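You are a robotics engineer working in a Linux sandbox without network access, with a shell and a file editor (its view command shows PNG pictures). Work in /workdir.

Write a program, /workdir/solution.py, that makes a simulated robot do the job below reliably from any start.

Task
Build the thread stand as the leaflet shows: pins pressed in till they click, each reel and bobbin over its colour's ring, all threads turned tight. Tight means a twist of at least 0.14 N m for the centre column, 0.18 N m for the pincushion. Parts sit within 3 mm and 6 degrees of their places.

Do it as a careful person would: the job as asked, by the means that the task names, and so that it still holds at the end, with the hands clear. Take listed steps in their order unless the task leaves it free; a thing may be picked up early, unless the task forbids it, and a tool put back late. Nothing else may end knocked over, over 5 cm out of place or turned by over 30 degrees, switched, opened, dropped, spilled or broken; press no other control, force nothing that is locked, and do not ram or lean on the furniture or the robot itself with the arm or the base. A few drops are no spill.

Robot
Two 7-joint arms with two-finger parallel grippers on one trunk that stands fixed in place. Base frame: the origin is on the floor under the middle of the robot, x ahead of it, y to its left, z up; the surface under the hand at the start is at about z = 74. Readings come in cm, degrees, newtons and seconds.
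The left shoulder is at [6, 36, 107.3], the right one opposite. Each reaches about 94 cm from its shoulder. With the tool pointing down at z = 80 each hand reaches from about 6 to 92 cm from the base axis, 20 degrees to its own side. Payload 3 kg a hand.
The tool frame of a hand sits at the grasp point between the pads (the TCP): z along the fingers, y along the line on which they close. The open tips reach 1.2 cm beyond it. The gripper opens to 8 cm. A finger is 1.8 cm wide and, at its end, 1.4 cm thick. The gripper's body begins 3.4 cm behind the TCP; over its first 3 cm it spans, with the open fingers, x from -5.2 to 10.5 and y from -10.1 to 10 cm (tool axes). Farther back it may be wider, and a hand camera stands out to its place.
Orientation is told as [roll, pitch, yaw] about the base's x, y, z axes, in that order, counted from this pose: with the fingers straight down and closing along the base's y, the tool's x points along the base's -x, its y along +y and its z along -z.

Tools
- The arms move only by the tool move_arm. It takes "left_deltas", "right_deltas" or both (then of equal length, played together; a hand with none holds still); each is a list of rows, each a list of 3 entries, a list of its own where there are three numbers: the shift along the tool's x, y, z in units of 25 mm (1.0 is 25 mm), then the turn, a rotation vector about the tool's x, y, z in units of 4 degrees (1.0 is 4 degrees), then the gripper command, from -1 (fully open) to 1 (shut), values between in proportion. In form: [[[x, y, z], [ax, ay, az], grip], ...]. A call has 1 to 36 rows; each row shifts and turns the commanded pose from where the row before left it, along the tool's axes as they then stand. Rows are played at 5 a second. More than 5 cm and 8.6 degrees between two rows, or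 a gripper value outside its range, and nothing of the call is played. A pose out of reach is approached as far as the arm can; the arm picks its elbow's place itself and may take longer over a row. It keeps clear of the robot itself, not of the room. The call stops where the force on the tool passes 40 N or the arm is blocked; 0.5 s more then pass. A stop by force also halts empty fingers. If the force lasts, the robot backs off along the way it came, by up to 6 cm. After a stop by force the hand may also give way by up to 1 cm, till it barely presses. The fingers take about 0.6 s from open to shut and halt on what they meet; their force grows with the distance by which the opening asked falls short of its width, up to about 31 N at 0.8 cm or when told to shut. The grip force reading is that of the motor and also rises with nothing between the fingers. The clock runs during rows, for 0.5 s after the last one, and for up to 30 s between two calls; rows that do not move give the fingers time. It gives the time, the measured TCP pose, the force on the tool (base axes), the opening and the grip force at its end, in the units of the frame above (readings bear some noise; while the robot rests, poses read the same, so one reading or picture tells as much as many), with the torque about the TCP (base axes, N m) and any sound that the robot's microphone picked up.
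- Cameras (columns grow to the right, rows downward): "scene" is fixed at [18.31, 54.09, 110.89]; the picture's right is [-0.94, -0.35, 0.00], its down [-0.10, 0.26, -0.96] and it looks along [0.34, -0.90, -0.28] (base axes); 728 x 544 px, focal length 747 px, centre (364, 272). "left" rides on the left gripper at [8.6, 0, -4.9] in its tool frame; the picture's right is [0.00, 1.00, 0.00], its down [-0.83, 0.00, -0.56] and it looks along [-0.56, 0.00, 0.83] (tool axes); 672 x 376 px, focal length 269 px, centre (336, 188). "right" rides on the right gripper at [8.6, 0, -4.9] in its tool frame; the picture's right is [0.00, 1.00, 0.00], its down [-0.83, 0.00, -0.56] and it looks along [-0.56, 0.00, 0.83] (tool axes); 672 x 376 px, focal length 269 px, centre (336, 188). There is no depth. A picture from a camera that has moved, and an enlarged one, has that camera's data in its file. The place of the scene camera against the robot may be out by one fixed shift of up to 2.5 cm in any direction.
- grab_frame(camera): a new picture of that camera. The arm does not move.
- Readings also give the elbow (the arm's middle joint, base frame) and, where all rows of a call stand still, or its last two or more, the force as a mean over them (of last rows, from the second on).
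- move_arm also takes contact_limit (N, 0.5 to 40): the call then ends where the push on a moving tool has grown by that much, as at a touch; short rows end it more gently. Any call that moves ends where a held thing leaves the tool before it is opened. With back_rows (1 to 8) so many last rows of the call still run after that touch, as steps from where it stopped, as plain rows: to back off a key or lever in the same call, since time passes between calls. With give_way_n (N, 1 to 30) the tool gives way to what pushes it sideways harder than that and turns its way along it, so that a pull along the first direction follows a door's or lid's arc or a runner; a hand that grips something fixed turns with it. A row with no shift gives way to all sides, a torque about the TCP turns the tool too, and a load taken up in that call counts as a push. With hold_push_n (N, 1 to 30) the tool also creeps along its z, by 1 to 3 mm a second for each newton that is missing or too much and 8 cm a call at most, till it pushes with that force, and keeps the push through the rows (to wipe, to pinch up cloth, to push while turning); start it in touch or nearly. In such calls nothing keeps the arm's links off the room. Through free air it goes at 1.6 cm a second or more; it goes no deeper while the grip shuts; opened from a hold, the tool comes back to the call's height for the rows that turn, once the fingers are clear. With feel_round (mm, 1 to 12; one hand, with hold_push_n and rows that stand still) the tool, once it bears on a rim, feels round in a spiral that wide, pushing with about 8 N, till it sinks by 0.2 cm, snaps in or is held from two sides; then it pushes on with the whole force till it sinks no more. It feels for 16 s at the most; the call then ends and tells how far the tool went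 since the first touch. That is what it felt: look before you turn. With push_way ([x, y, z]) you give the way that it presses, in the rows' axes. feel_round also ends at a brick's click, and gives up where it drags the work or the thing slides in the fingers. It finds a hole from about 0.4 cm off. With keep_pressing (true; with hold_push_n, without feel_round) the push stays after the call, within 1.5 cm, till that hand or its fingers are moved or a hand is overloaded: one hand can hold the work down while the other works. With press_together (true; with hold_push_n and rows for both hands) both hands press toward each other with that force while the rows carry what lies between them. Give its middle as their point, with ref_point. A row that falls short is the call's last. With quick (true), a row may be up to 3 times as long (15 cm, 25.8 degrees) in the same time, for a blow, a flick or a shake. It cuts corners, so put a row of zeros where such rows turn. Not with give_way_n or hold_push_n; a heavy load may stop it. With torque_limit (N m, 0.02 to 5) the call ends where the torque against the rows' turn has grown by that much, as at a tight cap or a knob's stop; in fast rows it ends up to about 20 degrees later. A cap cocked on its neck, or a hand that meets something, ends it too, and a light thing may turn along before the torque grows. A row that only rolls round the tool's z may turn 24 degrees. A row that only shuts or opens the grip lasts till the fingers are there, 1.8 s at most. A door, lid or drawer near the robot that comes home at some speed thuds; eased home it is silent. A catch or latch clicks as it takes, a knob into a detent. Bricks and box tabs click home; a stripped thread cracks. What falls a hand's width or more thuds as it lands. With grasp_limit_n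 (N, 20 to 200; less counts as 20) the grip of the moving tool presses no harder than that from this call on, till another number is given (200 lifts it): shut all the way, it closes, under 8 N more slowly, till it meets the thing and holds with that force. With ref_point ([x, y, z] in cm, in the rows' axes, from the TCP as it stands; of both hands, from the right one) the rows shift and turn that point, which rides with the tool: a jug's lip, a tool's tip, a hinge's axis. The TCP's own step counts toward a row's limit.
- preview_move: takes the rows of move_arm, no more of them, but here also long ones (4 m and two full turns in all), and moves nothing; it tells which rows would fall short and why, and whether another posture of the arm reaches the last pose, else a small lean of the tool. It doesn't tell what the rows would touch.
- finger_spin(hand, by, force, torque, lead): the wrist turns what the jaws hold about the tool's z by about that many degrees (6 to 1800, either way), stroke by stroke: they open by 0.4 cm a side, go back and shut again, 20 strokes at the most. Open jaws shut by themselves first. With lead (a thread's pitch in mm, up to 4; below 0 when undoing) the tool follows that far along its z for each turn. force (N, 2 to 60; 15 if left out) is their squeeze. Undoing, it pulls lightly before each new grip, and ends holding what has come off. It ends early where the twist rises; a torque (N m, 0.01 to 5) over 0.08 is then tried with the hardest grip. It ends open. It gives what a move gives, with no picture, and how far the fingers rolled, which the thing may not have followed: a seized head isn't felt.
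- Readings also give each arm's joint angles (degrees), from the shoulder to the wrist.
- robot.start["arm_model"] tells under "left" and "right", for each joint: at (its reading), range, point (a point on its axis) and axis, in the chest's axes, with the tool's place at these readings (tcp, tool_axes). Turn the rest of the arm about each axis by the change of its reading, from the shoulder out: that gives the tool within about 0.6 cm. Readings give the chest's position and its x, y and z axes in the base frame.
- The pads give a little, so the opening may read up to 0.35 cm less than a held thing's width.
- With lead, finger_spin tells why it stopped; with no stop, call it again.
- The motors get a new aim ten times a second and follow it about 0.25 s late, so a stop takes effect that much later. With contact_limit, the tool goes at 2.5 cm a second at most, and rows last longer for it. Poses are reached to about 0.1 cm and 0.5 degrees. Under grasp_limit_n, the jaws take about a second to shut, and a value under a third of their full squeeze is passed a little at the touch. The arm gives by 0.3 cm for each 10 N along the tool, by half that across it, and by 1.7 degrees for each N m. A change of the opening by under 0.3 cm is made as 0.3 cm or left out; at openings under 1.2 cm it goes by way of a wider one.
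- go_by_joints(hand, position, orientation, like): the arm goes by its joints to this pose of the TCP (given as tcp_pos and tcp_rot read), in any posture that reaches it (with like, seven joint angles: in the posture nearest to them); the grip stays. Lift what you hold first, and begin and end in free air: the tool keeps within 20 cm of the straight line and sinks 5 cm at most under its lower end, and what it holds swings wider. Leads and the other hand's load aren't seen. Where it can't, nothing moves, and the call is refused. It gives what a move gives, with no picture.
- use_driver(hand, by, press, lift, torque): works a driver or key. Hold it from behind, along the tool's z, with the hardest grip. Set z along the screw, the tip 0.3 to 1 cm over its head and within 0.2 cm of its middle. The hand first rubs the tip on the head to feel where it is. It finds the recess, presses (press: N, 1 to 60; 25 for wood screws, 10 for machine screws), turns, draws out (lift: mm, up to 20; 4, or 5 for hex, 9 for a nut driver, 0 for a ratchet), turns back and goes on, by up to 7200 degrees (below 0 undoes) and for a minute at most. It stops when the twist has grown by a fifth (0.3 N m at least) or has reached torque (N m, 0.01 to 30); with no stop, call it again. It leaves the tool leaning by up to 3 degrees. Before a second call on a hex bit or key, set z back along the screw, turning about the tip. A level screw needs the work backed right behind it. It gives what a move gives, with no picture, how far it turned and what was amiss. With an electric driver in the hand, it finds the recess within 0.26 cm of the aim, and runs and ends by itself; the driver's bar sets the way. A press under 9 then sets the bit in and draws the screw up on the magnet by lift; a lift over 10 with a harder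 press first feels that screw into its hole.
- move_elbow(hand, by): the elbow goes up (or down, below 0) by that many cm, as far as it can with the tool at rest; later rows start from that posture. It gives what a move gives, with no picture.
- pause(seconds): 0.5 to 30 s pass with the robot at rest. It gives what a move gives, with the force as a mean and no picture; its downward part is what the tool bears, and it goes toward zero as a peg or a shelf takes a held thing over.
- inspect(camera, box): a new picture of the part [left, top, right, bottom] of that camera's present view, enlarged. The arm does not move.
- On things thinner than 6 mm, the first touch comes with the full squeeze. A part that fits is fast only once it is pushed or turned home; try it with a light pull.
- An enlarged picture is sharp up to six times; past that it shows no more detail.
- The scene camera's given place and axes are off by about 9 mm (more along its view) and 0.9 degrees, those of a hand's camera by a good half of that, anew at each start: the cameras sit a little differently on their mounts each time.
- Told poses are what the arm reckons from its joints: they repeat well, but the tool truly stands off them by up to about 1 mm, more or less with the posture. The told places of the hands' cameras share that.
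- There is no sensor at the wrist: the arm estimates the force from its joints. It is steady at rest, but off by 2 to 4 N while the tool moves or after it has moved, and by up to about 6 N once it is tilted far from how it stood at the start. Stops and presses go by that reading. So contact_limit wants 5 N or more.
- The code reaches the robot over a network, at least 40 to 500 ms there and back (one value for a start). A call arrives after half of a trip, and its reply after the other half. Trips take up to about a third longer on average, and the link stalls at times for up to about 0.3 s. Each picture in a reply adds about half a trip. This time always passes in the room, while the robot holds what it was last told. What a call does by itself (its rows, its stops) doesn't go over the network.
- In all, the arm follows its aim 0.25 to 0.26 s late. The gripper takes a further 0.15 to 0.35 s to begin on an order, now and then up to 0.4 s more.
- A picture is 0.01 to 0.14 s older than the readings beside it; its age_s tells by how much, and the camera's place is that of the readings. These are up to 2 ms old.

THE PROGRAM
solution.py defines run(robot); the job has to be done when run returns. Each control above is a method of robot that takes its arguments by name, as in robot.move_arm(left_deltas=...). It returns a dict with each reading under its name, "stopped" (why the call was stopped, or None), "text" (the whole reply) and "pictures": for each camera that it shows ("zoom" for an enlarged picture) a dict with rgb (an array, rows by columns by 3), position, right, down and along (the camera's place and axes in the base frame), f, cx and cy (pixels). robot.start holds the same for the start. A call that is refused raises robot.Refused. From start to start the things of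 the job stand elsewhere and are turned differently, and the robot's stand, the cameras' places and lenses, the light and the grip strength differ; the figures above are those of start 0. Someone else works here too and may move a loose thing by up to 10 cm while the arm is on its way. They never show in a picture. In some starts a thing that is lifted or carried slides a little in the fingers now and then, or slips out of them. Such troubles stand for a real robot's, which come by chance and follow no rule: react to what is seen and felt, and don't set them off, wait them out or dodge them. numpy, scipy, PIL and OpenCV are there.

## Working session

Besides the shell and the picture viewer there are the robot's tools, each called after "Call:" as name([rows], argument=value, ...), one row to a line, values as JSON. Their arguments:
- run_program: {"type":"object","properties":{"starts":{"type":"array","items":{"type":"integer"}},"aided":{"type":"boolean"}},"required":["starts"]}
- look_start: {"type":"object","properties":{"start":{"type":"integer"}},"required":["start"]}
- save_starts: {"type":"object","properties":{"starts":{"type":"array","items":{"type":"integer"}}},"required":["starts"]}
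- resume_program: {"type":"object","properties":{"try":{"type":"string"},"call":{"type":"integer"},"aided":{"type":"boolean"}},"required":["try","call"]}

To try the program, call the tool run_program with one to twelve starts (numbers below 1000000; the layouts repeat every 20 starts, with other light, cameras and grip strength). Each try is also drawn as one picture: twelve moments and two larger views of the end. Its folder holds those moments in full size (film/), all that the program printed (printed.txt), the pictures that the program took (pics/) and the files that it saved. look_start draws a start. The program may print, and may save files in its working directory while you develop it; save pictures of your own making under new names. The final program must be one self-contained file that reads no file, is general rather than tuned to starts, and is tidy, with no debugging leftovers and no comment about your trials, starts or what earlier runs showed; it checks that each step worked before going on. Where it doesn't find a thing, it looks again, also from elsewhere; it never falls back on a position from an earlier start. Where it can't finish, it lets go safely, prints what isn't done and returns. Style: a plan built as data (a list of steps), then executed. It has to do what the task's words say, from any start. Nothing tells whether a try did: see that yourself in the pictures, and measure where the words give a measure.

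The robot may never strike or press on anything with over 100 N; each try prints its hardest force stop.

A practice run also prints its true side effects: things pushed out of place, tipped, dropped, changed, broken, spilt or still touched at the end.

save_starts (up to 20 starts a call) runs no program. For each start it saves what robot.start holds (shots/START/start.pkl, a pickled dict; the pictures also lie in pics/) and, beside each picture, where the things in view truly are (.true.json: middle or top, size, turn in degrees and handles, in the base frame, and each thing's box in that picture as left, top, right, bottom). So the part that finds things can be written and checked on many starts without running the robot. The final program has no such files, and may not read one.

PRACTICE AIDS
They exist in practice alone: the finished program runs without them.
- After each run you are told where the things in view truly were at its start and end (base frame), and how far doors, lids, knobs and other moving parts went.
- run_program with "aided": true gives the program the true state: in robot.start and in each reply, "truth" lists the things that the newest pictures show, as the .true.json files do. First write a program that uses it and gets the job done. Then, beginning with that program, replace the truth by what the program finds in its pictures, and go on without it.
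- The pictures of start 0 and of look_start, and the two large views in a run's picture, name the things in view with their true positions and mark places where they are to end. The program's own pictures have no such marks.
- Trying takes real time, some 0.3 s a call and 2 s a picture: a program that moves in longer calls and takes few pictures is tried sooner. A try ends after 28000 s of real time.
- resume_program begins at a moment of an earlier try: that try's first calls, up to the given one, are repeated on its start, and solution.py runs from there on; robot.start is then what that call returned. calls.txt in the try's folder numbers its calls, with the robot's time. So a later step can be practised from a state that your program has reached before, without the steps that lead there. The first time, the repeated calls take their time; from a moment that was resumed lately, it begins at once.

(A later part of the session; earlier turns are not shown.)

```bash
cd /workdir && cat src/20_vision.py
```

```text
# ---------------------------------------------------------------- pictures

# Colour: middle and half width of its hues, and the range of its saturation.
PAINT = {"red": (4, 11, 0.42, 1), "yellow": (48, 9, 0.52, 1), "green": (118, 38, 0.30, 1),
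         "blue": (230, 25, 0.22, 1), "pink": (334, 18, 0.33, 1), "brass": (38, 7, 0.70, 1),
         "wood": (34, 8, 0.36, 0.70), "walnut": (19, 8, 0.40, 0.85), "paper": (0, 180, 0, 0.26)}
TABLE_TINT = np.array([1.13, 1.0, 0.76])

# How well a pose matches the pictures, in its edges and in its colours, and how much of it they show.
Match = namedtuple("Match", "edges colour shown")


class Picture:
    """One picture with its camera, corrected by the mount's error (a shift and a turn in camera axes)."""

    def __init__(self, shot, mount, balance, fingers):
        self.raw, self.fingers = np.asarray(shot["rgb"], np.float32), fingers
        self.size = np.array(self.raw.shape[1::-1])
        axes = np.column_stack([shot["right"], shot["down"], shot["along"]])
        self.told = Pose(shot["position"], Rotation.from_matrix(axes).as_matrix())
        self.focal, self.centre = shot["f"], np.array([shot["cx"], shot["cy"]]) - 0.5
        self.remount(mount)
        self.rebalance(balance)
        self.cover([])

    def remount(self, mount):
        camera = self.told @ Pose(mount[:3], spin(mount[3:]))
        self.eye, self.axes = camera.origin, camera.frame

    def rebalance(self, balance):
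        self.rgb, self.cache = cv2.GaussianBlur(self.raw * np.float32(balance), (0, 0), 0.7), {}

    def project(self, points):
        local = (points - self.eye) @ self.axes
        return self.centre + self.focal * local[..., :2] / np.maximum(local[..., 2:], 0.5), local[..., 2]

    def cover(self, things):
        """Notes, at half size, how far off the surfaces are that hide whatever lies behind them."""
        self.layers, self.nearest = {None: np.full(self.size[::-1] // 2 + 1, np.inf, np.float32)}, {}
        for thing in [*things, self.fingers]:
            pixels, depths = self.project(thing.skin)
            widths = thing.shape.spacing * self.focal / np.maximum(depths, 2)
            near = (depths > 2) & (np.abs(pixels - self.size / 2) < self.size / 2 + widths[:, None] / 2).all(1)
            if near.any():
                layer = self.layers[None].copy()
                columns, rows = (np.clip(pixels[near], 0, self.size) / 2).astype(int).T
                np.minimum.at(layer, (rows, columns), depths[near] + thing.shape.spacing)
                width = int(np.percentile(widths[near], 90) / 4) * 2 + 3
                self.layers[thing.name] = cv2.erode(layer, np.ones((width, width), np.uint8))

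    def cells(self, pixels, depths, name):
        """The flat indices of these pixels, and whether a point of the named thing can be seen there."""
        if name not in self.nearest:
            nearest = np.min([layer for key, layer in self.layers.items() if key != name], 0)
            self.nearest[name] = nearest.repeat(2, 0).repeat(2, 1)[:self.size[1], :self.size[0]].ravel()
        across, down = pixels[..., 0], pixels[..., 1]
        inside = (across > 2) & (down > 2) & (across < self.size[0] - 3) & (down < self.size[1] - 3) & (depths > 1)
        index = ((down + 0.5).astype(np.int32) * int(self.size[0]) + (across + 0.5).astype(np.int32)) * inside
        return index, inside & (depths < self.nearest[name][index])

    def shows(self, points, name):
        return self.cells(*self.project(points), name)[1]

    def likeness(self, colour):
        """How much each pixel looks like the colour, from 0 to 1."""
        if colour not in self.cache:
            hue, saturation, value = cv2.split(cv2.cvtColor(self.rgb / 255, cv2.COLOR_RGB2HSV))
            middle, width, low, high = PAINT[colour]
            self.cache[colour] = (ramp(np.abs(wrapped(hue - middle)), width + 6, width) * ramp(value, 0.03, 0.08)
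                                  * ramp(saturation, low - 0.12, low) * ramp(saturation, high + 0.12, high)).ravel()
        return self.cache[colour]

    def grain(self, blur):
        """The direction of the edge at each pixel as a doubled angle; its length tells how clear the edge is."""
        level = round(2 * np.log2(max(blur, 0.7)))
        if level not in self.cache:
            sigma = 2 ** (level / 2)
            red, green, blue = cv2.split(np.log(cv2.GaussianBlur(self.rgb, (0, 0), 0.5 * sigma) + 20))
            channels = cv2.merge([(red + green + blue) / 3, 2 * (red - green), 1.5 * (green - blue)])
            across, down = (cv2.Scharr(channels, -1, *order, scale=1 / 32) for order in ((1, 0), (0, 1)))
            xx, yy, xy = (cv2.GaussianBlur(dot(a, b), (0, 0), 0.8 * sigma)
                          for a, b in ((across, across), (down, down), (across, down)))
            energy = xx + yy + 4 * np.median(xx + yy) + (0.012 / sigma) ** 2
            self.cache[level] = ((yy - xx) / energy).ravel(), (-2 * xy / energy).ravel()
        return self.cache[level]

    def nearest_edges(self, pixels, normals, reach):
        """For each pixel, the offset along its normal to the strongest edge within reach, and how clear that is."""
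        offsets = np.arange(-np.ceil(reach) - 1.5, np.ceil(reach) + 1.6, 0.5)
        places = pixels[:, None] + normals[:, None] * offsets[:, None]
        tangents = (normals[:, ::-1] * [1, -1])[:, None]
        profile = np.mean([[map_coordinates(channel, (places + side * tangents).T[::-1], order=1, mode="nearest")
                            for channel in cv2.split(self.rgb)] for side in (-1, 0, 1)], 0).T
        strength, offsets = length(profile[:, 4:] - profile[:, :-4]), offsets[3:-3]
        left, peak, right = strength[:, :-2], strength[:, 1:-1], strength[:, 2:]
        worth = peak * ((peak >= left) & (peak > right)) / (1 + (offsets / reach) ** 2)
        best = np.arange(len(pixels)), worth.argmax(1)
        shift = 0.25 * (left[best] - right[best]) / np.minimum(left[best] - 2 * peak[best] + right[best], -1e-6)
        return offsets[best[1]] + np.clip(shift, -0.5, 0.5), ramp(worth[best], 2, 12)


def rate(thing, poses, pictures, coarseness, most=400):
    """The Match of the thing at each pose, using at most so many of its edge points."""
    shape, sums = thing.shape, np.zeros((4, len(poses)))
    centres = poses.at(shape.middle)
    for picture in pictures:
        pixels, depths = picture.project(centres)
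        margin = picture.focal * shape.size / np.maximum(depths[:, None], 1)
        near = np.flatnonzero((depths > 3) & ((pixels > -margin) & (pixels < picture.size + margin)).all(1))
        for first in range(0, len(near), 600000 // most):
            chunk = near[first:first + 600000 // most]
            cosine, sine = picture.grain(0.35 * coarseness * picture.focal / np.median(depths[near]))
            for members, frames, marks in shape.grouped_marks(poses[chunk], picture.eye):
                rows, some = chunk[members], slice(None, None, len(marks.points) // most + 1)
                into = np.float32(frames.swapaxes(1, 2) @ picture.axes)
                start = np.float32((poses.origin[rows] - picture.eye) @ picture.axes)[:, None]
                local = np.float32(np.vstack([marks.spots, marks.points[some]])) @ into + start
                flat = local[..., :2] / np.maximum(local[..., 2:], 0.5)
                index, seen = picture.cells(np.float32(picture.centre) + picture.focal * flat, local[..., 2], thing.name)
                count = len(marks.spots)
                for spot, colour in enumerate(marks.colours):
                    sums[0, rows] += picture.likeness(colour)[index[:, spot]] * seen[:, spot] / count
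                    sums[1, rows] += seen[:, spot] / count
                index, seen, tangents = index[:, count:], seen[:, count:], np.float32(marks.tangents[some]) @ into
                dx, dy = np.moveaxis(tangents[..., :2] - flat[:, count:] * tangents[..., 2:], -1, 0)
                agree = ((dx * dx - dy * dy) * cosine[index] + 2 * dx * dy * sine[index]) / (dx * dx + dy * dy + 1e-6)
                weights = marks.weights[some] / marks.weights[some].sum()
                sums[2, rows] += (agree * seen) @ weights
                sums[3, rows] += seen @ weights
    return Match(sums[2] / np.maximum(sums[3], 0.7), (sums[0] + 0.05) / (sums[1] + 0.05), sums[3])


def judge(thing, pictures):
    return Match(*(value[0] for value in rate(thing, thing.pose[None], pictures, 0.1)))


def merit(match):
    return match.edges * (0.3 + 0.7 * match.colour)


def edge_misses(thing, picture, reach):
    """Pairs the thing's edges with those in the picture; gives a function that measures the misses at any pose."""
    scale = picture.focal / max(length(thing.centre - picture.eye), 4)
    marks = thing.shape.marks(thing.pose, picture.eye, np.clip(4 / scale, 0.08, 0.3))
    seen = picture.shows(thing.pose.at(marks.points), thing.name)
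    points = marks.points[seen]
    pixels = picture.project(thing.pose.at(points))[0]
    tangents = picture.project(thing.pose.at(points + 0.01 * marks.tangents[seen]))[0] - pixels
    normals, reach = unit(tangents[:, ::-1] * [1, -1]), max(1.5, reach * scale)
    offsets, clear = picture.nearest_edges(pixels, normals, reach)
    goals, weights = pixels + normals * offsets[:, None], np.sqrt(clear * marks.weights[seen])

    def misses(pose):
        miss = dot(picture.project(pose.at(points))[0] - goals, normals) / max(0.5, 0.3 * reach)
        return weights * np.sign(miss) * np.sqrt(np.log1p(miss * miss))

    return misses


def ways(shifts, turns=(0, 0, 0), frame=np.eye(3)):
    """The motions, along and about the frame's axes, that a fit may make; each is as large as is to be expected."""
    rows = np.diag(np.concatenate([shifts, turns]).astype(float))
    return (rows.reshape(6, 2, 3) @ frame.T).reshape(6, 6)[rows.any(1)]


def nudge(thing, motion):
    """The pose that shifts the thing, and turns it about its centre, by this motion."""
    return Pose(thing.centre + motion[:3], spin(motion[3:])) @ Pose(-thing.centre)


def fit(thing, pictures, freedom, reaches=(0.25, 0.12, 0.06), riders=()):
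    """The thing, moved in the ways of its freedom till its edges and its riders' lie on those in the pictures."""
    amounts = np.zeros(len(freedom))
    for reach in reaches:
        motion = nudge(thing, amounts @ freedom)
        pairs = [(member.pose, edge_misses(member.posed(motion @ member.pose), picture, reach))
                 for member in (thing, *riders) for picture in pictures]

        def all_misses(trial):
            moved = nudge(thing, trial @ freedom)
            return np.concatenate([trial] + [misses(moved @ pose) for pose, misses in pairs])

        amounts = least_squares(all_misses, amounts, max_nfev=12).x
    return thing.posed(nudge(thing, amounts @ freedom) @ thing.pose)


def search(thing, poses, pictures, coarseness, freedom, finalists=4):
    """The thing at the best of the poses, refined, with its merit; the poses lie about that coarseness apart."""
    for most, keep in ((12, 30000), (30, 2000)):
        if len(poses) > keep:
            match = rate(thing, poses, pictures, 1.5 * coarseness, most)
            poses = poses[np.argsort(-merit(match))[:keep]]
    merits, centres = merit(rate(thing, poses, pictures, coarseness)), poses.at(thing.shape.middle)
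    results = [(thing, 0.0)]
    while len(results) <= finalists and merits.max(initial=0) > max(0.1, 0.5 * max(score for _, score in results)):
        best = merits.argmax()
        rough = thing.posed(poses[best])
        showing = [picture for picture in pictures if picture.shows(rough.skin, thing.name).any()]
        found = fit(rough, showing, freedom, (coarseness, 0.5 * coarseness, 0.2 * coarseness, 0.05))
        results.append((found, merit(judge(found, pictures))))
        alike = np.einsum("nij,ij->n", poses.frame, poses.frame[best]) > 2.6
        merits[alike & (length(centres - centres[best]) < 2.5 * coarseness)] = 0
    return max(results, key=lambda result: result[1])


def resting(shape, places, frames, floor):
    """Poses with each frame, and the shape's middle over each place, that rest on a floor of this height."""
    frames = np.reshape(frames, (-1, 3, 3))
    offsets = -(frames @ shape.middle)
    offsets[:, 2] = floor - (shape.skin @ frames[:, 2].T).min(0)
    origins = np.column_stack([places, np.zeros(len(places))])[:, None] + offsets
    return Pose(origins.reshape(-1, 3), np.tile(frames, (len(places), 1, 1)))


def around(centre, reach, spacing):
    places = lattice(*[spread(-reach, reach, spacing)] * 2)
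    return centre[:2] + places[length(places) <= reach]


def calibrate(base, pictures):
    """The mount error of the camera that took these pictures of the base, and the base where it truly is."""
    rings = [(*place, DECK) for place in RINGS.values()]
    freedom = ways((2, 2, 0.02), (0, 0, 20))
    sightings = []
    for picture in pictures:
        poses = resting(BASE, around(base.centre, 3.5, 0.4), base.pose.frame @ turn("z", [-4, 0, 4]), TABLE)
        seen, score = search(base, poses, [picture], 0.5, ways((0.5, 0.5, 0.5), (0, 0, 5)), finalists=1)
        if score > 0.3:
            sightings.append((picture, picture.project(seen.pose.at(rings))[0]))
    if len(sightings) < 3:
        raise Trouble("too few pictures show the base's rings")

    def apply(trial):
        for picture in pictures:
            picture.remount(0.5 * trial[:6])
        return nudge(base, trial[6:] @ freedom) @ base.pose

    def ring_misses(trial):
        centres = apply(trial).at(rings)
        return np.concatenate([trial] + [(picture.project(centres)[0] - pixels).ravel() for picture, pixels in sightings])

    values = least_squares(ring_misses, np.zeros(10), loss="soft_l1").x
    for reach in (0.25, 0.12, 0.06):
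        moved = base.posed(apply(values))
        pairs = [edge_misses(moved, picture, reach) for picture, _ in sightings]

        def all_misses(trial):
            pose = apply(trial)
            return np.concatenate([trial] + [0.5 * misses(pose) for misses in pairs])

        values = least_squares(all_misses, values, max_nfev=20).x
    return 0.5 * values[:6], base.posed(apply(values))


def colour_balance(base, pictures):
    """The gains for red, green and blue that take the camera's cast out of the table round the base."""
    points = np.vstack([circle(radius, TABLE, 60) for radius in (13, 15, 17)]) + base.centre * LEVEL
    samples = []
    for picture in pictures:
        index, seen = picture.cells(*picture.project(points), "table")
        samples.append(picture.raw.reshape(-1, 3)[index[seen]] + 1)
    samples = np.vstack(samples)
    return np.clip(TABLE_TINT / np.median(samples / samples[:, 1:2], 0), 0.85, 1.18)
```

```bash
cd /workdir && cat src/30_arm.py
```

```text
# ---------------------------------------------------------------- the arms

DOWN = turn("y", 180)
CAMERA = Pose((8.6, 0, -4.9), turn("y", -34.2) @ turn("z", 90))
UPPER_ARM, FOREARM, ELBOW_OFFSET, WRIST_OFFSET, HAND_LENGTH = 31.6, 38.4, 8.25, 8.8, 20.7

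# The hand in the tool's axes, as ranges of x, |y| and z. A finger's y counts from its pad.
FINGER = [((-0.9, 0.9), (0, 1.4), (-0.7, 1.2)), ((-1, 1), (0.2, 2.1), (-2, -0.7)), ((-1, 1), (0.5, 2.7), (-3.4, -2))]
BODY = [((-2.2, 2.2), (-10.3, 10.3), (-5, -3.3)), ((-2.8, 2.8), (-10.4, 10.4), (-10, -5)),
        ((-5.6, 0), (-1.8, 1.8), (-8.4, -4.2)), ((7.1, 11.4), (-1.6, 1.6), (-8.1, -4.4)), ((0, 9), (-1.2, 1.2), (-13, -6)),
        ((-6, 6), (-9.8, 9.8), (-17, -9.8)), ((-7, 7), (-7, 7), (-28, -17))]
PLENTY = 2.5


def finger_boxes(opening):
    return [(x, np.add(y, opening / 2), z) for x, y, z in FINGER]


def fingers_at(tool, opening):
    skin = np.vstack([lattice(*(spread(low + 0.15, high - 0.15, 0.4) for low, high in box)) for box in finger_boxes(opening)])
    return Thing("fingers", Solid(np.vstack([skin, skin * [1, -1, 1]]), 0.45), tool)


def hand_frame(yaw, tilt):
    """Fingers down, turned by yaw; a tilt above zero swings the camera up over the fingers."""
    return turn("z", yaw) @ DOWN @ turn("y", tilt)


def yaw_of(tool):
    return bearing(tool.frame[..., 1]) - 90


def lowest(tools, boxes):
    corners = np.vstack([lattice(*box) for box in boxes])
    return tools.height + (tools.frame[..., 2, :] @ np.vstack([corners, corners * [1, -1, 1]]).T).min(-1)


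def hand_room(tools, opening, cloud, load=None):
    """How far the hand and its load stay from the table and from the cloud's points, at each tool pose."""
    room = np.minimum(lowest(tools, BODY) - TABLE, PLENTY)
    room[lowest(tools, finger_boxes(opening)) < TABLE + 0.1] = 0
    boxes = np.float32(finger_boxes(opening) + BODY)
    for index in range(len(tools)):
        local = np.float32((cloud - tools.origin[index]) @ tools.frame[index])
        near = local[(np.abs(local - np.float32([2.5, 0, -10])) < np.float32([13, 13.5, 22])).all(1)]
        x, y, z = near[:, 0], np.abs(near[:, 1]), near[:, 2]
        for (x0, x1), (y0, y1), (z0, z1) in boxes:
            gaps = np.maximum(np.maximum(np.maximum(x0 - x, x - x1), np.maximum(y0 - y, y - y1)), np.maximum(z0 - z, z - z1))
            room[index] = gaps.min(initial=room[index])
        if load:
            inside = (local - load.pose.origin) @ load.pose.frame - load.shape.middle
            gaps = np.maximum(length(inside[:, :2]) - load.shape.radius, np.abs(inside[:, 2]) - load.shape.height / 2)
            room[index] = min(gaps.min(initial=room[index]), tools[index].at(load.skin)[:, 2].min() - TABLE)
    return room


def way(start, end, stride, swing=0):
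    """Poses from start to end, a stride apart at most; the tool swings about the vertical on the way."""
    swing = wrapped(yaw_of(end) - yaw_of(start), swing)
    shift, rest = end.origin - start.origin, spin_of(start.frame.T @ turn("z", -swing) @ end.frame)
    count = int(max(length(shift), (abs(swing) + length(rest)) / 2.6) / stride) + 1
    shares = np.arange(1, count + 1)[:, None] / count
    return Pose(start.origin + shares * shift, turn("z", shares[:, 0] * swing) @ start.frame @ spin(shares * rest))


def apart(first, second):
    """The distance and the angle between two poses."""
    return length(first.origin - second.origin), length(spin_of(first.frame.swapaxes(-1, -2) @ second.frame))


class Arm:
    """One arm with its gripper and camera. Its aim is the pose that was last commanded."""

    def __init__(self, robot, side):
        self.robot, self.side = robot, side
        model = robot.start["arm_model"][side]
        self.shoulder = np.add(robot.start["chest position"], model["point"][0])
        self.limits = np.array([(-150, 150), (-90, 90), (-90, 90), (37, 164), (-125, 125), (14, 165),
                                np.add(model["range"][6], (12, -12))])
        self.home = Pose((38, 1.4 * self.shoulder[1], 108), DOWN)
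        lens = robot.start["pictures"][side]
        self.focal, self.view = lens["f"], 2 * np.array([lens["cx"], lens["cy"]])
        self.mount, self.balance, self.calibrated = np.zeros(6), np.ones(3), False
        self.opening, self.load = 8.0, None
        self.read(robot.start)
        self.aim = self.pose

    def read(self, reply):
        frame = Rotation.from_euler("xyz", reply[f"{self.side}_tcp_rot"], degrees=True).as_matrix() @ DOWN
        self.pose, self.width = Pose(reply[f"{self.side}_tcp_pos"], frame), reply[f"{self.side}_grip_width"]

    def call(self, control, **arguments):
        reply = getattr(self.robot, control)(**arguments)
        self.read(reply)
        distance, angle = apart(self.pose, self.aim)
        if distance > 0.25 or angle > 1.2:
            self.aim = self.pose
        return reply

    def posture(self, tools):
        """The joint angles that reach each pose with the elbow up, and points along the forearm."""
        flange, approach = tools.at((0, 0, -HAND_LENGTH)) - self.shoulder, tools.axis
        upper, lower = np.hypot(UPPER_ARM, ELBOW_OFFSET), np.hypot(FOREARM, ELBOW_OFFSET)
        upper_skew, lower_skew = np.arctan2(ELBOW_OFFSET, UPPER_ARM), np.arctan2(ELBOW_OFFSET, FOREARM)
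        forearm = unit(flange * LEVEL)
        for _ in range(10):
            sideways = unit(forearm - dot(forearm, approach)[..., None] * approach)
            wrist = flange - WRIST_OFFSET * sideways
            bend = np.arccos(np.clip((dot(wrist, wrist) - upper ** 2 - lower ** 2) / (2 * upper * lower), -1, 1))
            lean = (np.radians(angle_between(wrist, UP)) - upper_skew
                    - np.arctan2(lower * np.sin(bend), upper + lower * np.cos(bend)))
            elbow = bend + upper_skew + lower_skew
            forearm = unit(wrist * LEVEL) * np.sin(lean + elbow)[..., None] + UP * np.cos(lean + elbow)[..., None]
        hinge = np.cross(sideways, approach)
        joints = [bearing(wrist), np.degrees(lean), 0 * lean, np.degrees(elbow),
                  angle_about(forearm, np.cross(UP, unit(wrist * LEVEL)), hinge), angle_between(forearm, approach),
                  wrapped(angle_about(approach, hinge, tools.frame[..., 1]), self.limits[6].mean())]
        return np.stack(joints, -1), np.stack([self.shoulder + wrist - back * forearm for back in (0, 8, 16)], -2)

    def ease(self, tools, cloud):
        """By how many degrees the joints keep inside their limits; below zero if the forearm meets something."""
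        joints, forearm = self.posture(tools)
        margin = np.minimum(joints - self.limits[:, 0], self.limits[:, 1] - joints).min(-1)
        gaps = np.minimum(cKDTree(cloud).query(forearm, distance_upper_bound=10)[0], forearm[..., 2] - TABLE)
        return np.where(gaps.min(-1) > 8.5, margin, -1)

    def play(self, poses, openings=None, **options):
        """Commands the poses, a row each; gives the last reply."""
        grips = 1 - np.broadcast_to(self.opening if openings is None else openings, len(poses)) / 4
        for first in range(0, len(poses), 36):
            rows = []
            for index in range(first, min(first + 36, len(poses))):
                step, self.aim = self.aim.inverse() @ poses[index], poses[index]
                rows.append([(step.origin / 2.5).tolist(), (spin_of(step.frame) / 4).tolist(), float(grips[index])])
            self.opening = 4 * (1 - rows[-1][2])
            reply = self.call("move_arm", **{f"{self.side}_deltas": rows}, **options)
            if reply["stopped"] or apart(self.pose, poses[index])[0] > 1.5:
                break
        if self.load and (reply["stopped"] or self.width < 0.15):
            self.call("pause", seconds=0.8)
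            if self.width < 0.15:
                name, self.load = self.load.name, None
                raise Slipped(name)
        return reply

    def rest(self, rows, **options):
        return self.play(joined([self.aim] * rows), **options)

    def grip(self, opening):
        self.opening = opening
        self.rest(3)

    def glide(self, goal, stride=0.6, **options):
        """A short straight move that ends at rest."""
        return self.play(joined([way(self.aim, goal, stride), goal, goal]), **options)

    def settle(self, goal):
        """Glides to the goal and takes out what the joints' friction leaves of the way."""
        self.glide(goal)
        for _ in range(3):
            miss = (goal.origin - self.pose.origin) * LEVEL
            if length(miss) < 0.05:
                break
            self.glide(self.aim.shifted(0.8 * miss))

    def crossings(self, start, end, stride):
        """The straight way between two poses, and then one that swings the hand round upright in between."""
        joints = self.posture(joined([start, end]))[0]
        swing = np.diff(joints[:, 0] - joints[:, 6])[0]
        yield way(start, end, stride, swing)
        outward = (start.origin + end.origin) / 2 - self.shoulder
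        hub = self.shoulder + unit(outward * LEVEL) * np.clip(length(outward * LEVEL), 48, 64) + outward * UP
        first, second = Pose(hub, hand_frame(yaw_of(start), 0)), Pose(hub, hand_frame(yaw_of(end), 0))
        yield joined([way(start, first, stride), way(first, second, stride, swing), way(second, end, stride)])

    def route(self, goal, cloud, opening):
        """The lowest clear way up, across and down to the goal, as these three legs."""
        slack = min(0, self.ease(self.aim, cloud)) - 6
        for height in min(self.aim.height, goal.height) + np.arange(0, 32, 1.2):
            start, end = (pose.raised(max(0, height - pose.height)) for pose in (self.aim, goal))
            for fine, coarse in zip(self.crossings(start, end, 1.4), self.crossings(start, end, 3.2)):
                fine = joined([start, fine])
                if (self.ease(fine, cloud).min() > slack and np.abs(np.diff(self.posture(fine)[0], axis=0)).max() < 40
                        and all(hand_room(fine, width, cloud, self.load).min() > 0.9 for width in {opening, self.opening})):
                    return way(self.aim, start, 1.2), coarse, way(end, goal, 1.2)
        raise Trouble(f"the {self.side} arm finds no clear way")

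    def travel(self, goal, cloud, opening=None):
        """Goes to the goal; the fingers change to the new opening once they are clear."""
        opening = self.opening if opening is None else opening
        for _ in range(2):
            up, across, down = self.route(goal, cloud, opening)
            poses = joined([up, up[-1], across, across[-1], down, goal, goal, goal])
            reply = self.play(poses, np.where(np.arange(len(poses)) <= len(up), self.opening, opening))
            distance, angle = apart(self.pose, goal)
            if distance < 0.5 and angle < 2.5:
                return
            if reply["stopped"]:
                self.glide(self.aim.raised(2))
                raise Trouble(f"the {self.side} arm was stopped: {reply['stopped']}")
            self.untangle()
        raise Trouble(f"the {self.side} arm falls short of its goal")

    def untangle(self):
        """Brings the joints back into the posture that the plans count on, high over the bench."""
        self.glide(self.aim.raised(max(0, 100 - self.aim.height)), 2)
        outward = unit((self.aim.origin - self.shoulder) * LEVEL)
        goal = Pose(self.shoulder + 48 * outward, hand_frame(bearing(outward), 0))
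        self.call("go_by_joints", hand=self.side, position=goal.origin.tolist(),
                  orientation=[0, 0, float(bearing(outward))], like=self.posture(goal)[0].tolist())

    def picture(self, points=None):
        """A picture of the whole view, or enlarged round these points."""
        if points is None:
            shot = self.robot.grab_frame(camera=self.side)["pictures"][self.side]
        else:
            local = (self.pose @ CAMERA).inverse().at(points)
            pixels = self.view / 2 + self.focal * local[:, :2] / np.maximum(local[:, 2:], 2)
            size = self.view * np.clip(((np.ptp(pixels, axis=0) + 40) / self.view).max(), 0.25, 1)
            corner = np.clip((pixels.min(0) + pixels.max(0) - size) / 2, 0, self.view - size)
            box = [int(value) for value in (*corner, *(corner + size))]
            shot = self.robot.inspect(camera=self.side, box=box)["pictures"]["zoom"]
        return Picture(shot, self.mount, self.balance, fingers_at(self.pose, self.width))
```

```bash
cd /workdir && cat src/40_bench.py src/50_planner.py
```

```text
# ---------------------------------------------------------------- the bench

SLIDE, SLIDE_AND_TURN = ways((0.5, 0.5, 0)), ways((0.5, 0.5, 0), (0, 0, 5))
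FOUND, GONE = 0.42, 0.22


def standing(pose):
    return pose.axis[2] > 0.95


def stances(shape):
    """The frames in which a turned shape can rest: standing, lying and on its head."""
    slant = 84.5 if shape is PIN else 95 if shape is THIMBLE else 77 if shape is CUSHION else 90
    lying = turn("z", np.arange(0, 360, 12 if shape.size > 2 else 20)) @ turn("y", 180 - slant if shape is PIN else slant)
    if shape is COLUMN:
        return [lying, np.eye(3)]
    if shape is PIN:
        return [lying]
    return [np.eye(3), turn("y", 180)] if shape is DISH else [np.eye(3), lying, turn("y", 180)]


def stud_end_settled(column, pictures):
    """The lying column, turned end for end if its stud shows better at the other end."""
    other = column.posed(column.pose @ Pose((0, 0, 8.5), turn("x", 180)))
    here, there = (judge(Thing(column.name, STUD, one.pose @ Pose((0, 0, 8.8))), pictures).edges for one in (column, other))
    return other if there > max(here + 0.1, 0.15) else column


class Bench:
    """What is where. Riders keep their pose on the base or on the rack; fixed ones can't shift on it."""

    def __init__(self, parts):
        fittings = [Thing("base", BASE), Thing("rack", RACK), Thing("leaflet", LEAFLET), Thing("stud", STUD),
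                    Thing("peg", PEG), Thing("next job", NEXT_JOB)]
        self.things = {thing.name: thing for thing in fittings + parts}
        self.riders = {"stud": ("base", Pose((*CENTRE, DECK))), "peg": ("base", Pose((*PEG_PLACE, DECK)))}
        self.fixed = {"stud", "peg"}
        self.visited = []

    def __getitem__(self, name):
        return self.things[name]

    def put(self, thing):
        self.things[thing.name] = thing
        for name, (carrier, pose) in self.riders.items():
            if carrier == thing.name:
                self.things[name] = self[name].posed(thing.pose and thing.pose @ pose)
        if thing.pose is not None and isinstance(thing.shape, Turned):
            self.visited.append(thing.centre[:2])

    def mount(self, name, carrier, pose):
        self.riders[name] = carrier, pose
        self.put(self[carrier])

    def forget(self, name):
        self.riders.pop(name, None)
        self.put(self[name].posed(None))

    def known(self):
        return [thing for thing in self.things.values() if thing.pose is not None]

    def cloud(self, *without):
        return np.vstack([np.zeros((1, 3))] + [thing.skin for thing in self.known() if thing.name not in without])

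    def cover(self, pictures, *extra):
        for picture in pictures:
            picture.cover([*(thing for thing in self.known() if thing.shape is not NEXT_JOB), *extra])

    def free_holes(self, carrier, places, height):
        poses = [self[carrier].pose @ Pose((*place, height - PIN_FOOT)) for place in places]
        pins = [thing.pose.origin for thing in self.known() if thing.shape is PIN]
        return [pose for pose in poses if all(length((pose.origin - pin) * LEVEL) > 1 for pin in pins)]

    def trials(self, thing, centre, reach):
        """Sets of poses in which to look for the thing, the likeliest first, each with its coarseness and freedom."""
        shape = thing.shape
        if isinstance(shape, Board):
            yaws = {BASE: np.arange(0, 360, 7.5), RACK: np.arange(-90, 90, 6), LEAFLET: np.arange(-30, 31, 2.5)}[shape]
            coarseness = 1.0 if shape is LEAFLET else 0.75
            freedom = ways((1, 1, 0.02 if shape is RACK else 0.5), (0, 0, 5))
            yield resting(shape, around(centre, reach, coarseness), turn("z", yaws), TABLE), coarseness, freedom
            return
        if shape is PIN:
            holes = self.free_holes("rack", RACK_HOLES, RACK_TOP) + self.free_holes("base", RINGS.values(), DECK)
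            if holes:
                yield joined(holes), 0.3, ways((0.3, 0.3, 0.4), (2, 2, 0))
        coarseness = 0.3 if shape is PIN else float(np.clip(0.3 * shape.size, 0.35, 0.7))
        places, others = around(centre, reach, coarseness), cKDTree(self.cloud(thing.name))
        on_deck = (np.abs(self["base"].pose.inverse().at(np.insert(places, 2, TABLE, 1))[:, :2]) < (9.5, 6.6)).all(1)
        for frames in stances(shape):
            for floor, spots in ((TABLE, places[~on_deck]), (TABLE + DECK, places[on_deck])):
                poses = resting(shape, spots, frames, floor)
                if len(poses):
                    poses = poses[others.query(poses.at(shape.middle), distance_upper_bound=3)[0] > 0.3 * min(shape.radius, 1.5)]
                    yield poses, coarseness, SLIDE if frames.ndim == 2 else ways((0.5, 0.5, 0.1), (2, 2, 5))

    def seek(self, name, pictures, centre, reach):
        """Searches the pictures for the thing within reach of the centre; tells whether it was found."""
        self.forget(name)
        self.cover(pictures)
        best, best_score = None, FOUND
        for poses, coarseness, freedom in self.trials(self[name], centre, reach):
            found, score = search(self[name], poses, pictures, coarseness, freedom)
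            if score > best_score:
                best, best_score = found, score
            if best_score > 0.6:
                break
        if best is None:
            return False
        if isinstance(best.shape, Board):
            best = best.posed(Pose(np.append(best.pose.origin[:2], TABLE), best.pose.frame))
        if best.shape is COLUMN and not standing(best.pose):
            best = stud_end_settled(best, pictures)
        self.put(best)
        return True

    def refit(self, name, pictures, reach=1.0):
        """Corrects the thing's pose by the pictures; tells whether they show it near its known place."""
        thing = self[name]
        lying = isinstance(thing.shape, Board) or not standing(thing.pose)
        shifts = Pose(np.insert(around(np.zeros(3), reach, 0.25), 2, 0, 1))
        turns = [thing.pose.turned(turn("z", angle), thing.centre) for angle in ((-6, -3, 0, 3, 6) if lying else (0,))]
        found, score = search(thing, joined(shifts @ pose for pose in turns), pictures, 0.3, SLIDE_AND_TURN if lying else SLIDE, 2)
        if score < 0.75 * FOUND:
            return False
        self.put(stud_end_settled(found, pictures) if found.shape is COLUMN and lying else found)
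        return True

    def missing(self, picture):
        """The names of the loose things that the picture should show but doesn't."""
        loose = [thing for thing in self.known() if thing.name not in self.riders and thing.shape not in (NEXT_JOB, LEAFLET, PIN)]
        near = [(thing.name, judge(thing, [picture])) for thing in loose if length(thing.centre - picture.eye) < 32]
        doubtful = [name for name, match in near if match.shown > 0.75 and merit(match) < GONE]
        return [name for name in doubtful if not self.refit(name, [picture])]

    def track_stand(self, picture):
        """Corrects the base's pose by its rings and by what is fixed on it; tells whether it is there."""
        riders = [self[name] for name in self.fixed]
        self.put(fit(self["base"], [picture], ways((0.3, 0.3, 0), (0, 0, 0.3)), (0.4, 0.2, 0.1, 0.05), riders))
        matches = [judge(self[name], [picture]) for name in ("base", *self.fixed)]
        weights = [match.shown * (5 if index == 0 else 1) for index, match in enumerate(matches)]
        return sum(weights) < 0.3 or dot(np.array(weights), [match.edges / min(1, match.shown / 0.7 + 1e-6) for match in matches]) > 0.3 * sum(weights)

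    def free_spots(self, part):
        """Places on the table, among those where things have stood, with room to set the part down; best first."""
        visited = np.array(self.visited)
        places = lattice(*(spread(low, high, 1.5) for low, high in zip(visited.min(0), visited.max(0))))
        places = places[Delaunay(visited, qhull_options="QJ").find_simplex(places) >= 0]
        cloud = self.cloud(part.name)
        room = cKDTree(cloud[:, :2]).query(places)[0] - part.shape.radius
        cost = length(places - part.centre[:2]) + length(places - self["base"].centre[:2]) - 5 * np.minimum(room, 6)
        spots = []
        for index in np.argsort(cost):
            if room[index] > 1.8 and all(length(places[index] - spot) > 7 for spot in spots):
                spots.append(places[index])
        return [np.append(spot, TABLE) for spot in spots[:8]]


# ---------------------------------------------------------------- choosing grips

# Where the TCP goes on a part's axis when it stands and when it lies, how far beside the axis,
# the opening that clears the part, and the range of widths that tell it is held.
Grip = namedtuple("Grip", "top side offsets opening widths reversible")

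# Where a part is to go: its pose there, how far above that it meets its pin or hole, and the gaps it may drop.
Goal = namedtuple("Goal", "pose lead gaps")
Transfer = namedtuple("Transfer", "cost arm pick place gap")

SLANTS = [0] + [sign * size for size in (12, 22, 32, 41, 45, 55, 65, 72, 90, 110, 125, 135) for sign in (1, -1)]
AZIMUTHS = Pose(frame=turn("z", np.arange(0, 360, 10)))
HOVER = 4.0


def holds(part, grip):
    """For each slant of the hand against the part's axis, the tool poses that hold it so."""
    pose, lean = part.pose, angle_between(part.pose.axis, UP)
    ends = [Pose(pose.origin, turn("z", bearing(pose.axis)) @ turn("y", lean))]
    if grip.reversible and lean > 45:
        ends = ends[:int(lean < 135)] + [ends[0] @ Pose(part.shape.height * UP, turn("x", 180))]
    for slant in SLANTS:
        for end in ends:
            height = grip.top if standing(end) else part.shape.height - grip.top if end.axis[2] < -0.95 else grip.side
            for offset in grip.offsets:
                tools = end @ AZIMUTHS @ Pose((0, offset, height), hand_frame(0, slant))
                tools = tools[(np.abs(tools.frame[:, 2, 1]) < 0.1) & (tools.axis[:, 2] < -0.6)]
                if len(tools):
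                    floor = part.skin[:, 2].min() if pose.height > TABLE + 1.9 else TABLE
                    tools = tools.raised(np.maximum(floor + 0.17 - lowest(tools, finger_boxes(grip.opening)), 0))
                    if hand_room(tools[:1], grip.opening, part.skin)[0] > 0.15:
                        yield slant, tools, tools[0].inverse() @ end


class Planner:
    """Chooses the arm, the slant and the turn of the hand for moving a part. It shuns poses that have failed."""

    def __init__(self, bench, arms):
        self.bench, self.arms, self.shunned = bench, arms, []

    def costs(self, arms, tools, opening, cloud, rise, target):
        """For each arm and tool pose, what speaks against coming down to it from that rise with the target in sight."""
        ease = np.array([np.minimum(arm.ease(tools, cloud), arm.ease(tools.raised(rise), cloud)) for arm in arms])
        room = np.where((ease > 0).any(0), PLENTY, 0)
        for height in spread(0, rise, 2):
            open_ones = np.flatnonzero(room > 0.2)
            room[open_ones] = np.minimum(room[open_ones], hand_room(tools[open_ones].raised(height), opening, cloud))
        eyes = tools.raised(rise).at(CAMERA.origin)
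        rays = target + unit(eyes - target)[:, None] * np.arange(2.5, 12, 0.5)[:, None]
        blind = cKDTree(cloud).query(rays, distance_upper_bound=1)[0].min(1) < 0.8
        costs = 1.5 / (0.2 + np.maximum(room, 0)) + 12 / (5 + np.clip(ease, 0, 45)) + 1.5 * blind
        for pose in self.shunned:
            distance, angle = apart(tools, pose)
            costs = costs + 2 * ((distance < 2) & (angle < 25))
        return np.where((room > 0.2) & (ease > 0), costs, np.inf)

    def placings(self, arms, load, goal, grip, cloud):
        """The ways to put the load at the goal: tool poses, their gaps, and their cost for each arm."""
        turns = AZIMUTHS if standing(goal.pose) else Pose(frame=turn("z", np.arange(0, 360, 2)))
        tools = goal.pose @ turns @ load.inverse()
        tools = tools[(np.abs(tools.frame[:, 2, 1]) < np.abs(tools.frame[:, 2, 1]).min() + 0.03) & (tools.axis[:, 2] < -0.25)]
        target = goal.pose.origin + goal.lead * UP
        costs = [self.costs(arms, tools.raised(gap), grip.opening, cloud, goal.lead + 1.2 - gap, target) + gap
                 for gap in goal.gaps]
        return joined(tools.raised(gap) for gap in goal.gaps), np.repeat(goal.gaps, len(tools)), np.hstack(costs)

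    def transfer(self, part, grip, goal, steepest=180):
        """The best way to move the part to the goal in one grip, or None."""
        cloud, best = self.bench.cloud(part.name), Transfer(np.inf, *[None] * 4)
        idle = np.array([0 if arm is self.arms[0] else 3 for arm in self.arms])
        for slant, tools, load in holds(part, grip):
            effort = abs(slant) / 25 if standing(part.pose) else abs(abs(slant) - (45 if standing(goal.pose) else 90)) / 25
            if abs(slant) > steepest or effort + 1.6 >= best.cost:
                continue
            picks = self.costs(self.arms, tools, grip.opening, cloud, HOVER, part.centre) + idle[:, None]
            if effort + picks.min() + 0.8 >= best.cost:
                continue
            places, gaps, costs = self.placings(self.arms, load, goal, grip, cloud)
            swings = np.abs(wrapped(yaw_of(tools)[:, None] - yaw_of(places))) / 500
            total = effort + picks[:, :, None] + costs[:, None, :] + swings
            if total.min(initial=np.inf) < best.cost:
                arm, pick, place = np.unravel_index(total.argmin(), total.shape)
                best = Transfer(total.min(), self.arms[arm], tools[pick], places[place], gaps[place])
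        return best if best.arm else None

    def relay(self, part, grip, goal, steepest):
        """A goal on the way and the transfer to it, for a part that can't go to its goal in one grip."""
        spots = self.bench.free_spots(part)
        if part.shape is PIN:
            uprights = [Goal(hole, PIN_FOOT, (0.1,)) for hole in self.bench.free_holes("rack", RACK_HOLES, RACK_TOP)]
        else:
            uprights = [Goal(Pose(spot), 0, (0, 0.25)) for spot in spots]
        for stop in uprights:
            first = self.transfer(part, grip, stop)
            if first and self.transfer(part.posed(stop.pose), grip, goal, steepest):
                return stop, first
        cloud = cKDTree(self.bench.cloud(part.name)[:, :2])
        for spot in spots:
            for heading in (0, 50, -50, 100):
                lying = part.posed(resting(part.shape, spot[None, :2], turn("z", heading) @ turn("y", 90), TABLE)[0])
                stop = Goal(lying.pose, 0, (0.1, 0.5))
                first = cloud.query(lying.skin[:, :2])[0].min() > 1.5 and self.transfer(part, grip, stop)
                if first and any(self.transfer(lying, grip, onward) for onward in uprights[:2] or [goal]):
                    return stop, first
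        raise Trouble(f"no grip on the {part.name} leads to its place")

    def viewpoint(self, arm, target, distance, yaw, tilt):
        """The free pose, nearest to the one wished for, from which the arm's camera looks at the target."""
        changes = lattice([0, 4, 8, 14, 22], np.arange(-180, 180, 20), [0, -10, 10, -20, 20, -35, -50])
        changes = changes[np.argsort(np.abs(changes) @ [1 / 4, 1 / 25, 1 / 10], kind="stable")]
        hands = Pose(frame=hand_frame(yaw + changes[:, 1], tilt + changes[:, 2]))
        cameras = hands @ CAMERA
        tools = hands.shifted(target - (distance + changes[:, :1]) * cameras.axis - cameras.origin)
        cloud = self.bench.cloud()
        for index in np.flatnonzero((arm.ease(tools, cloud) > 6) & (tools.height > TABLE + 10) & (cameras.axis[:, 2] < -0.45)):
            if hand_room(tools[index:index + 1], arm.opening, cloud)[0] > 2:
                return tools[index]
        raise Trouble(f"the {arm.side} arm finds no place to look from")
```

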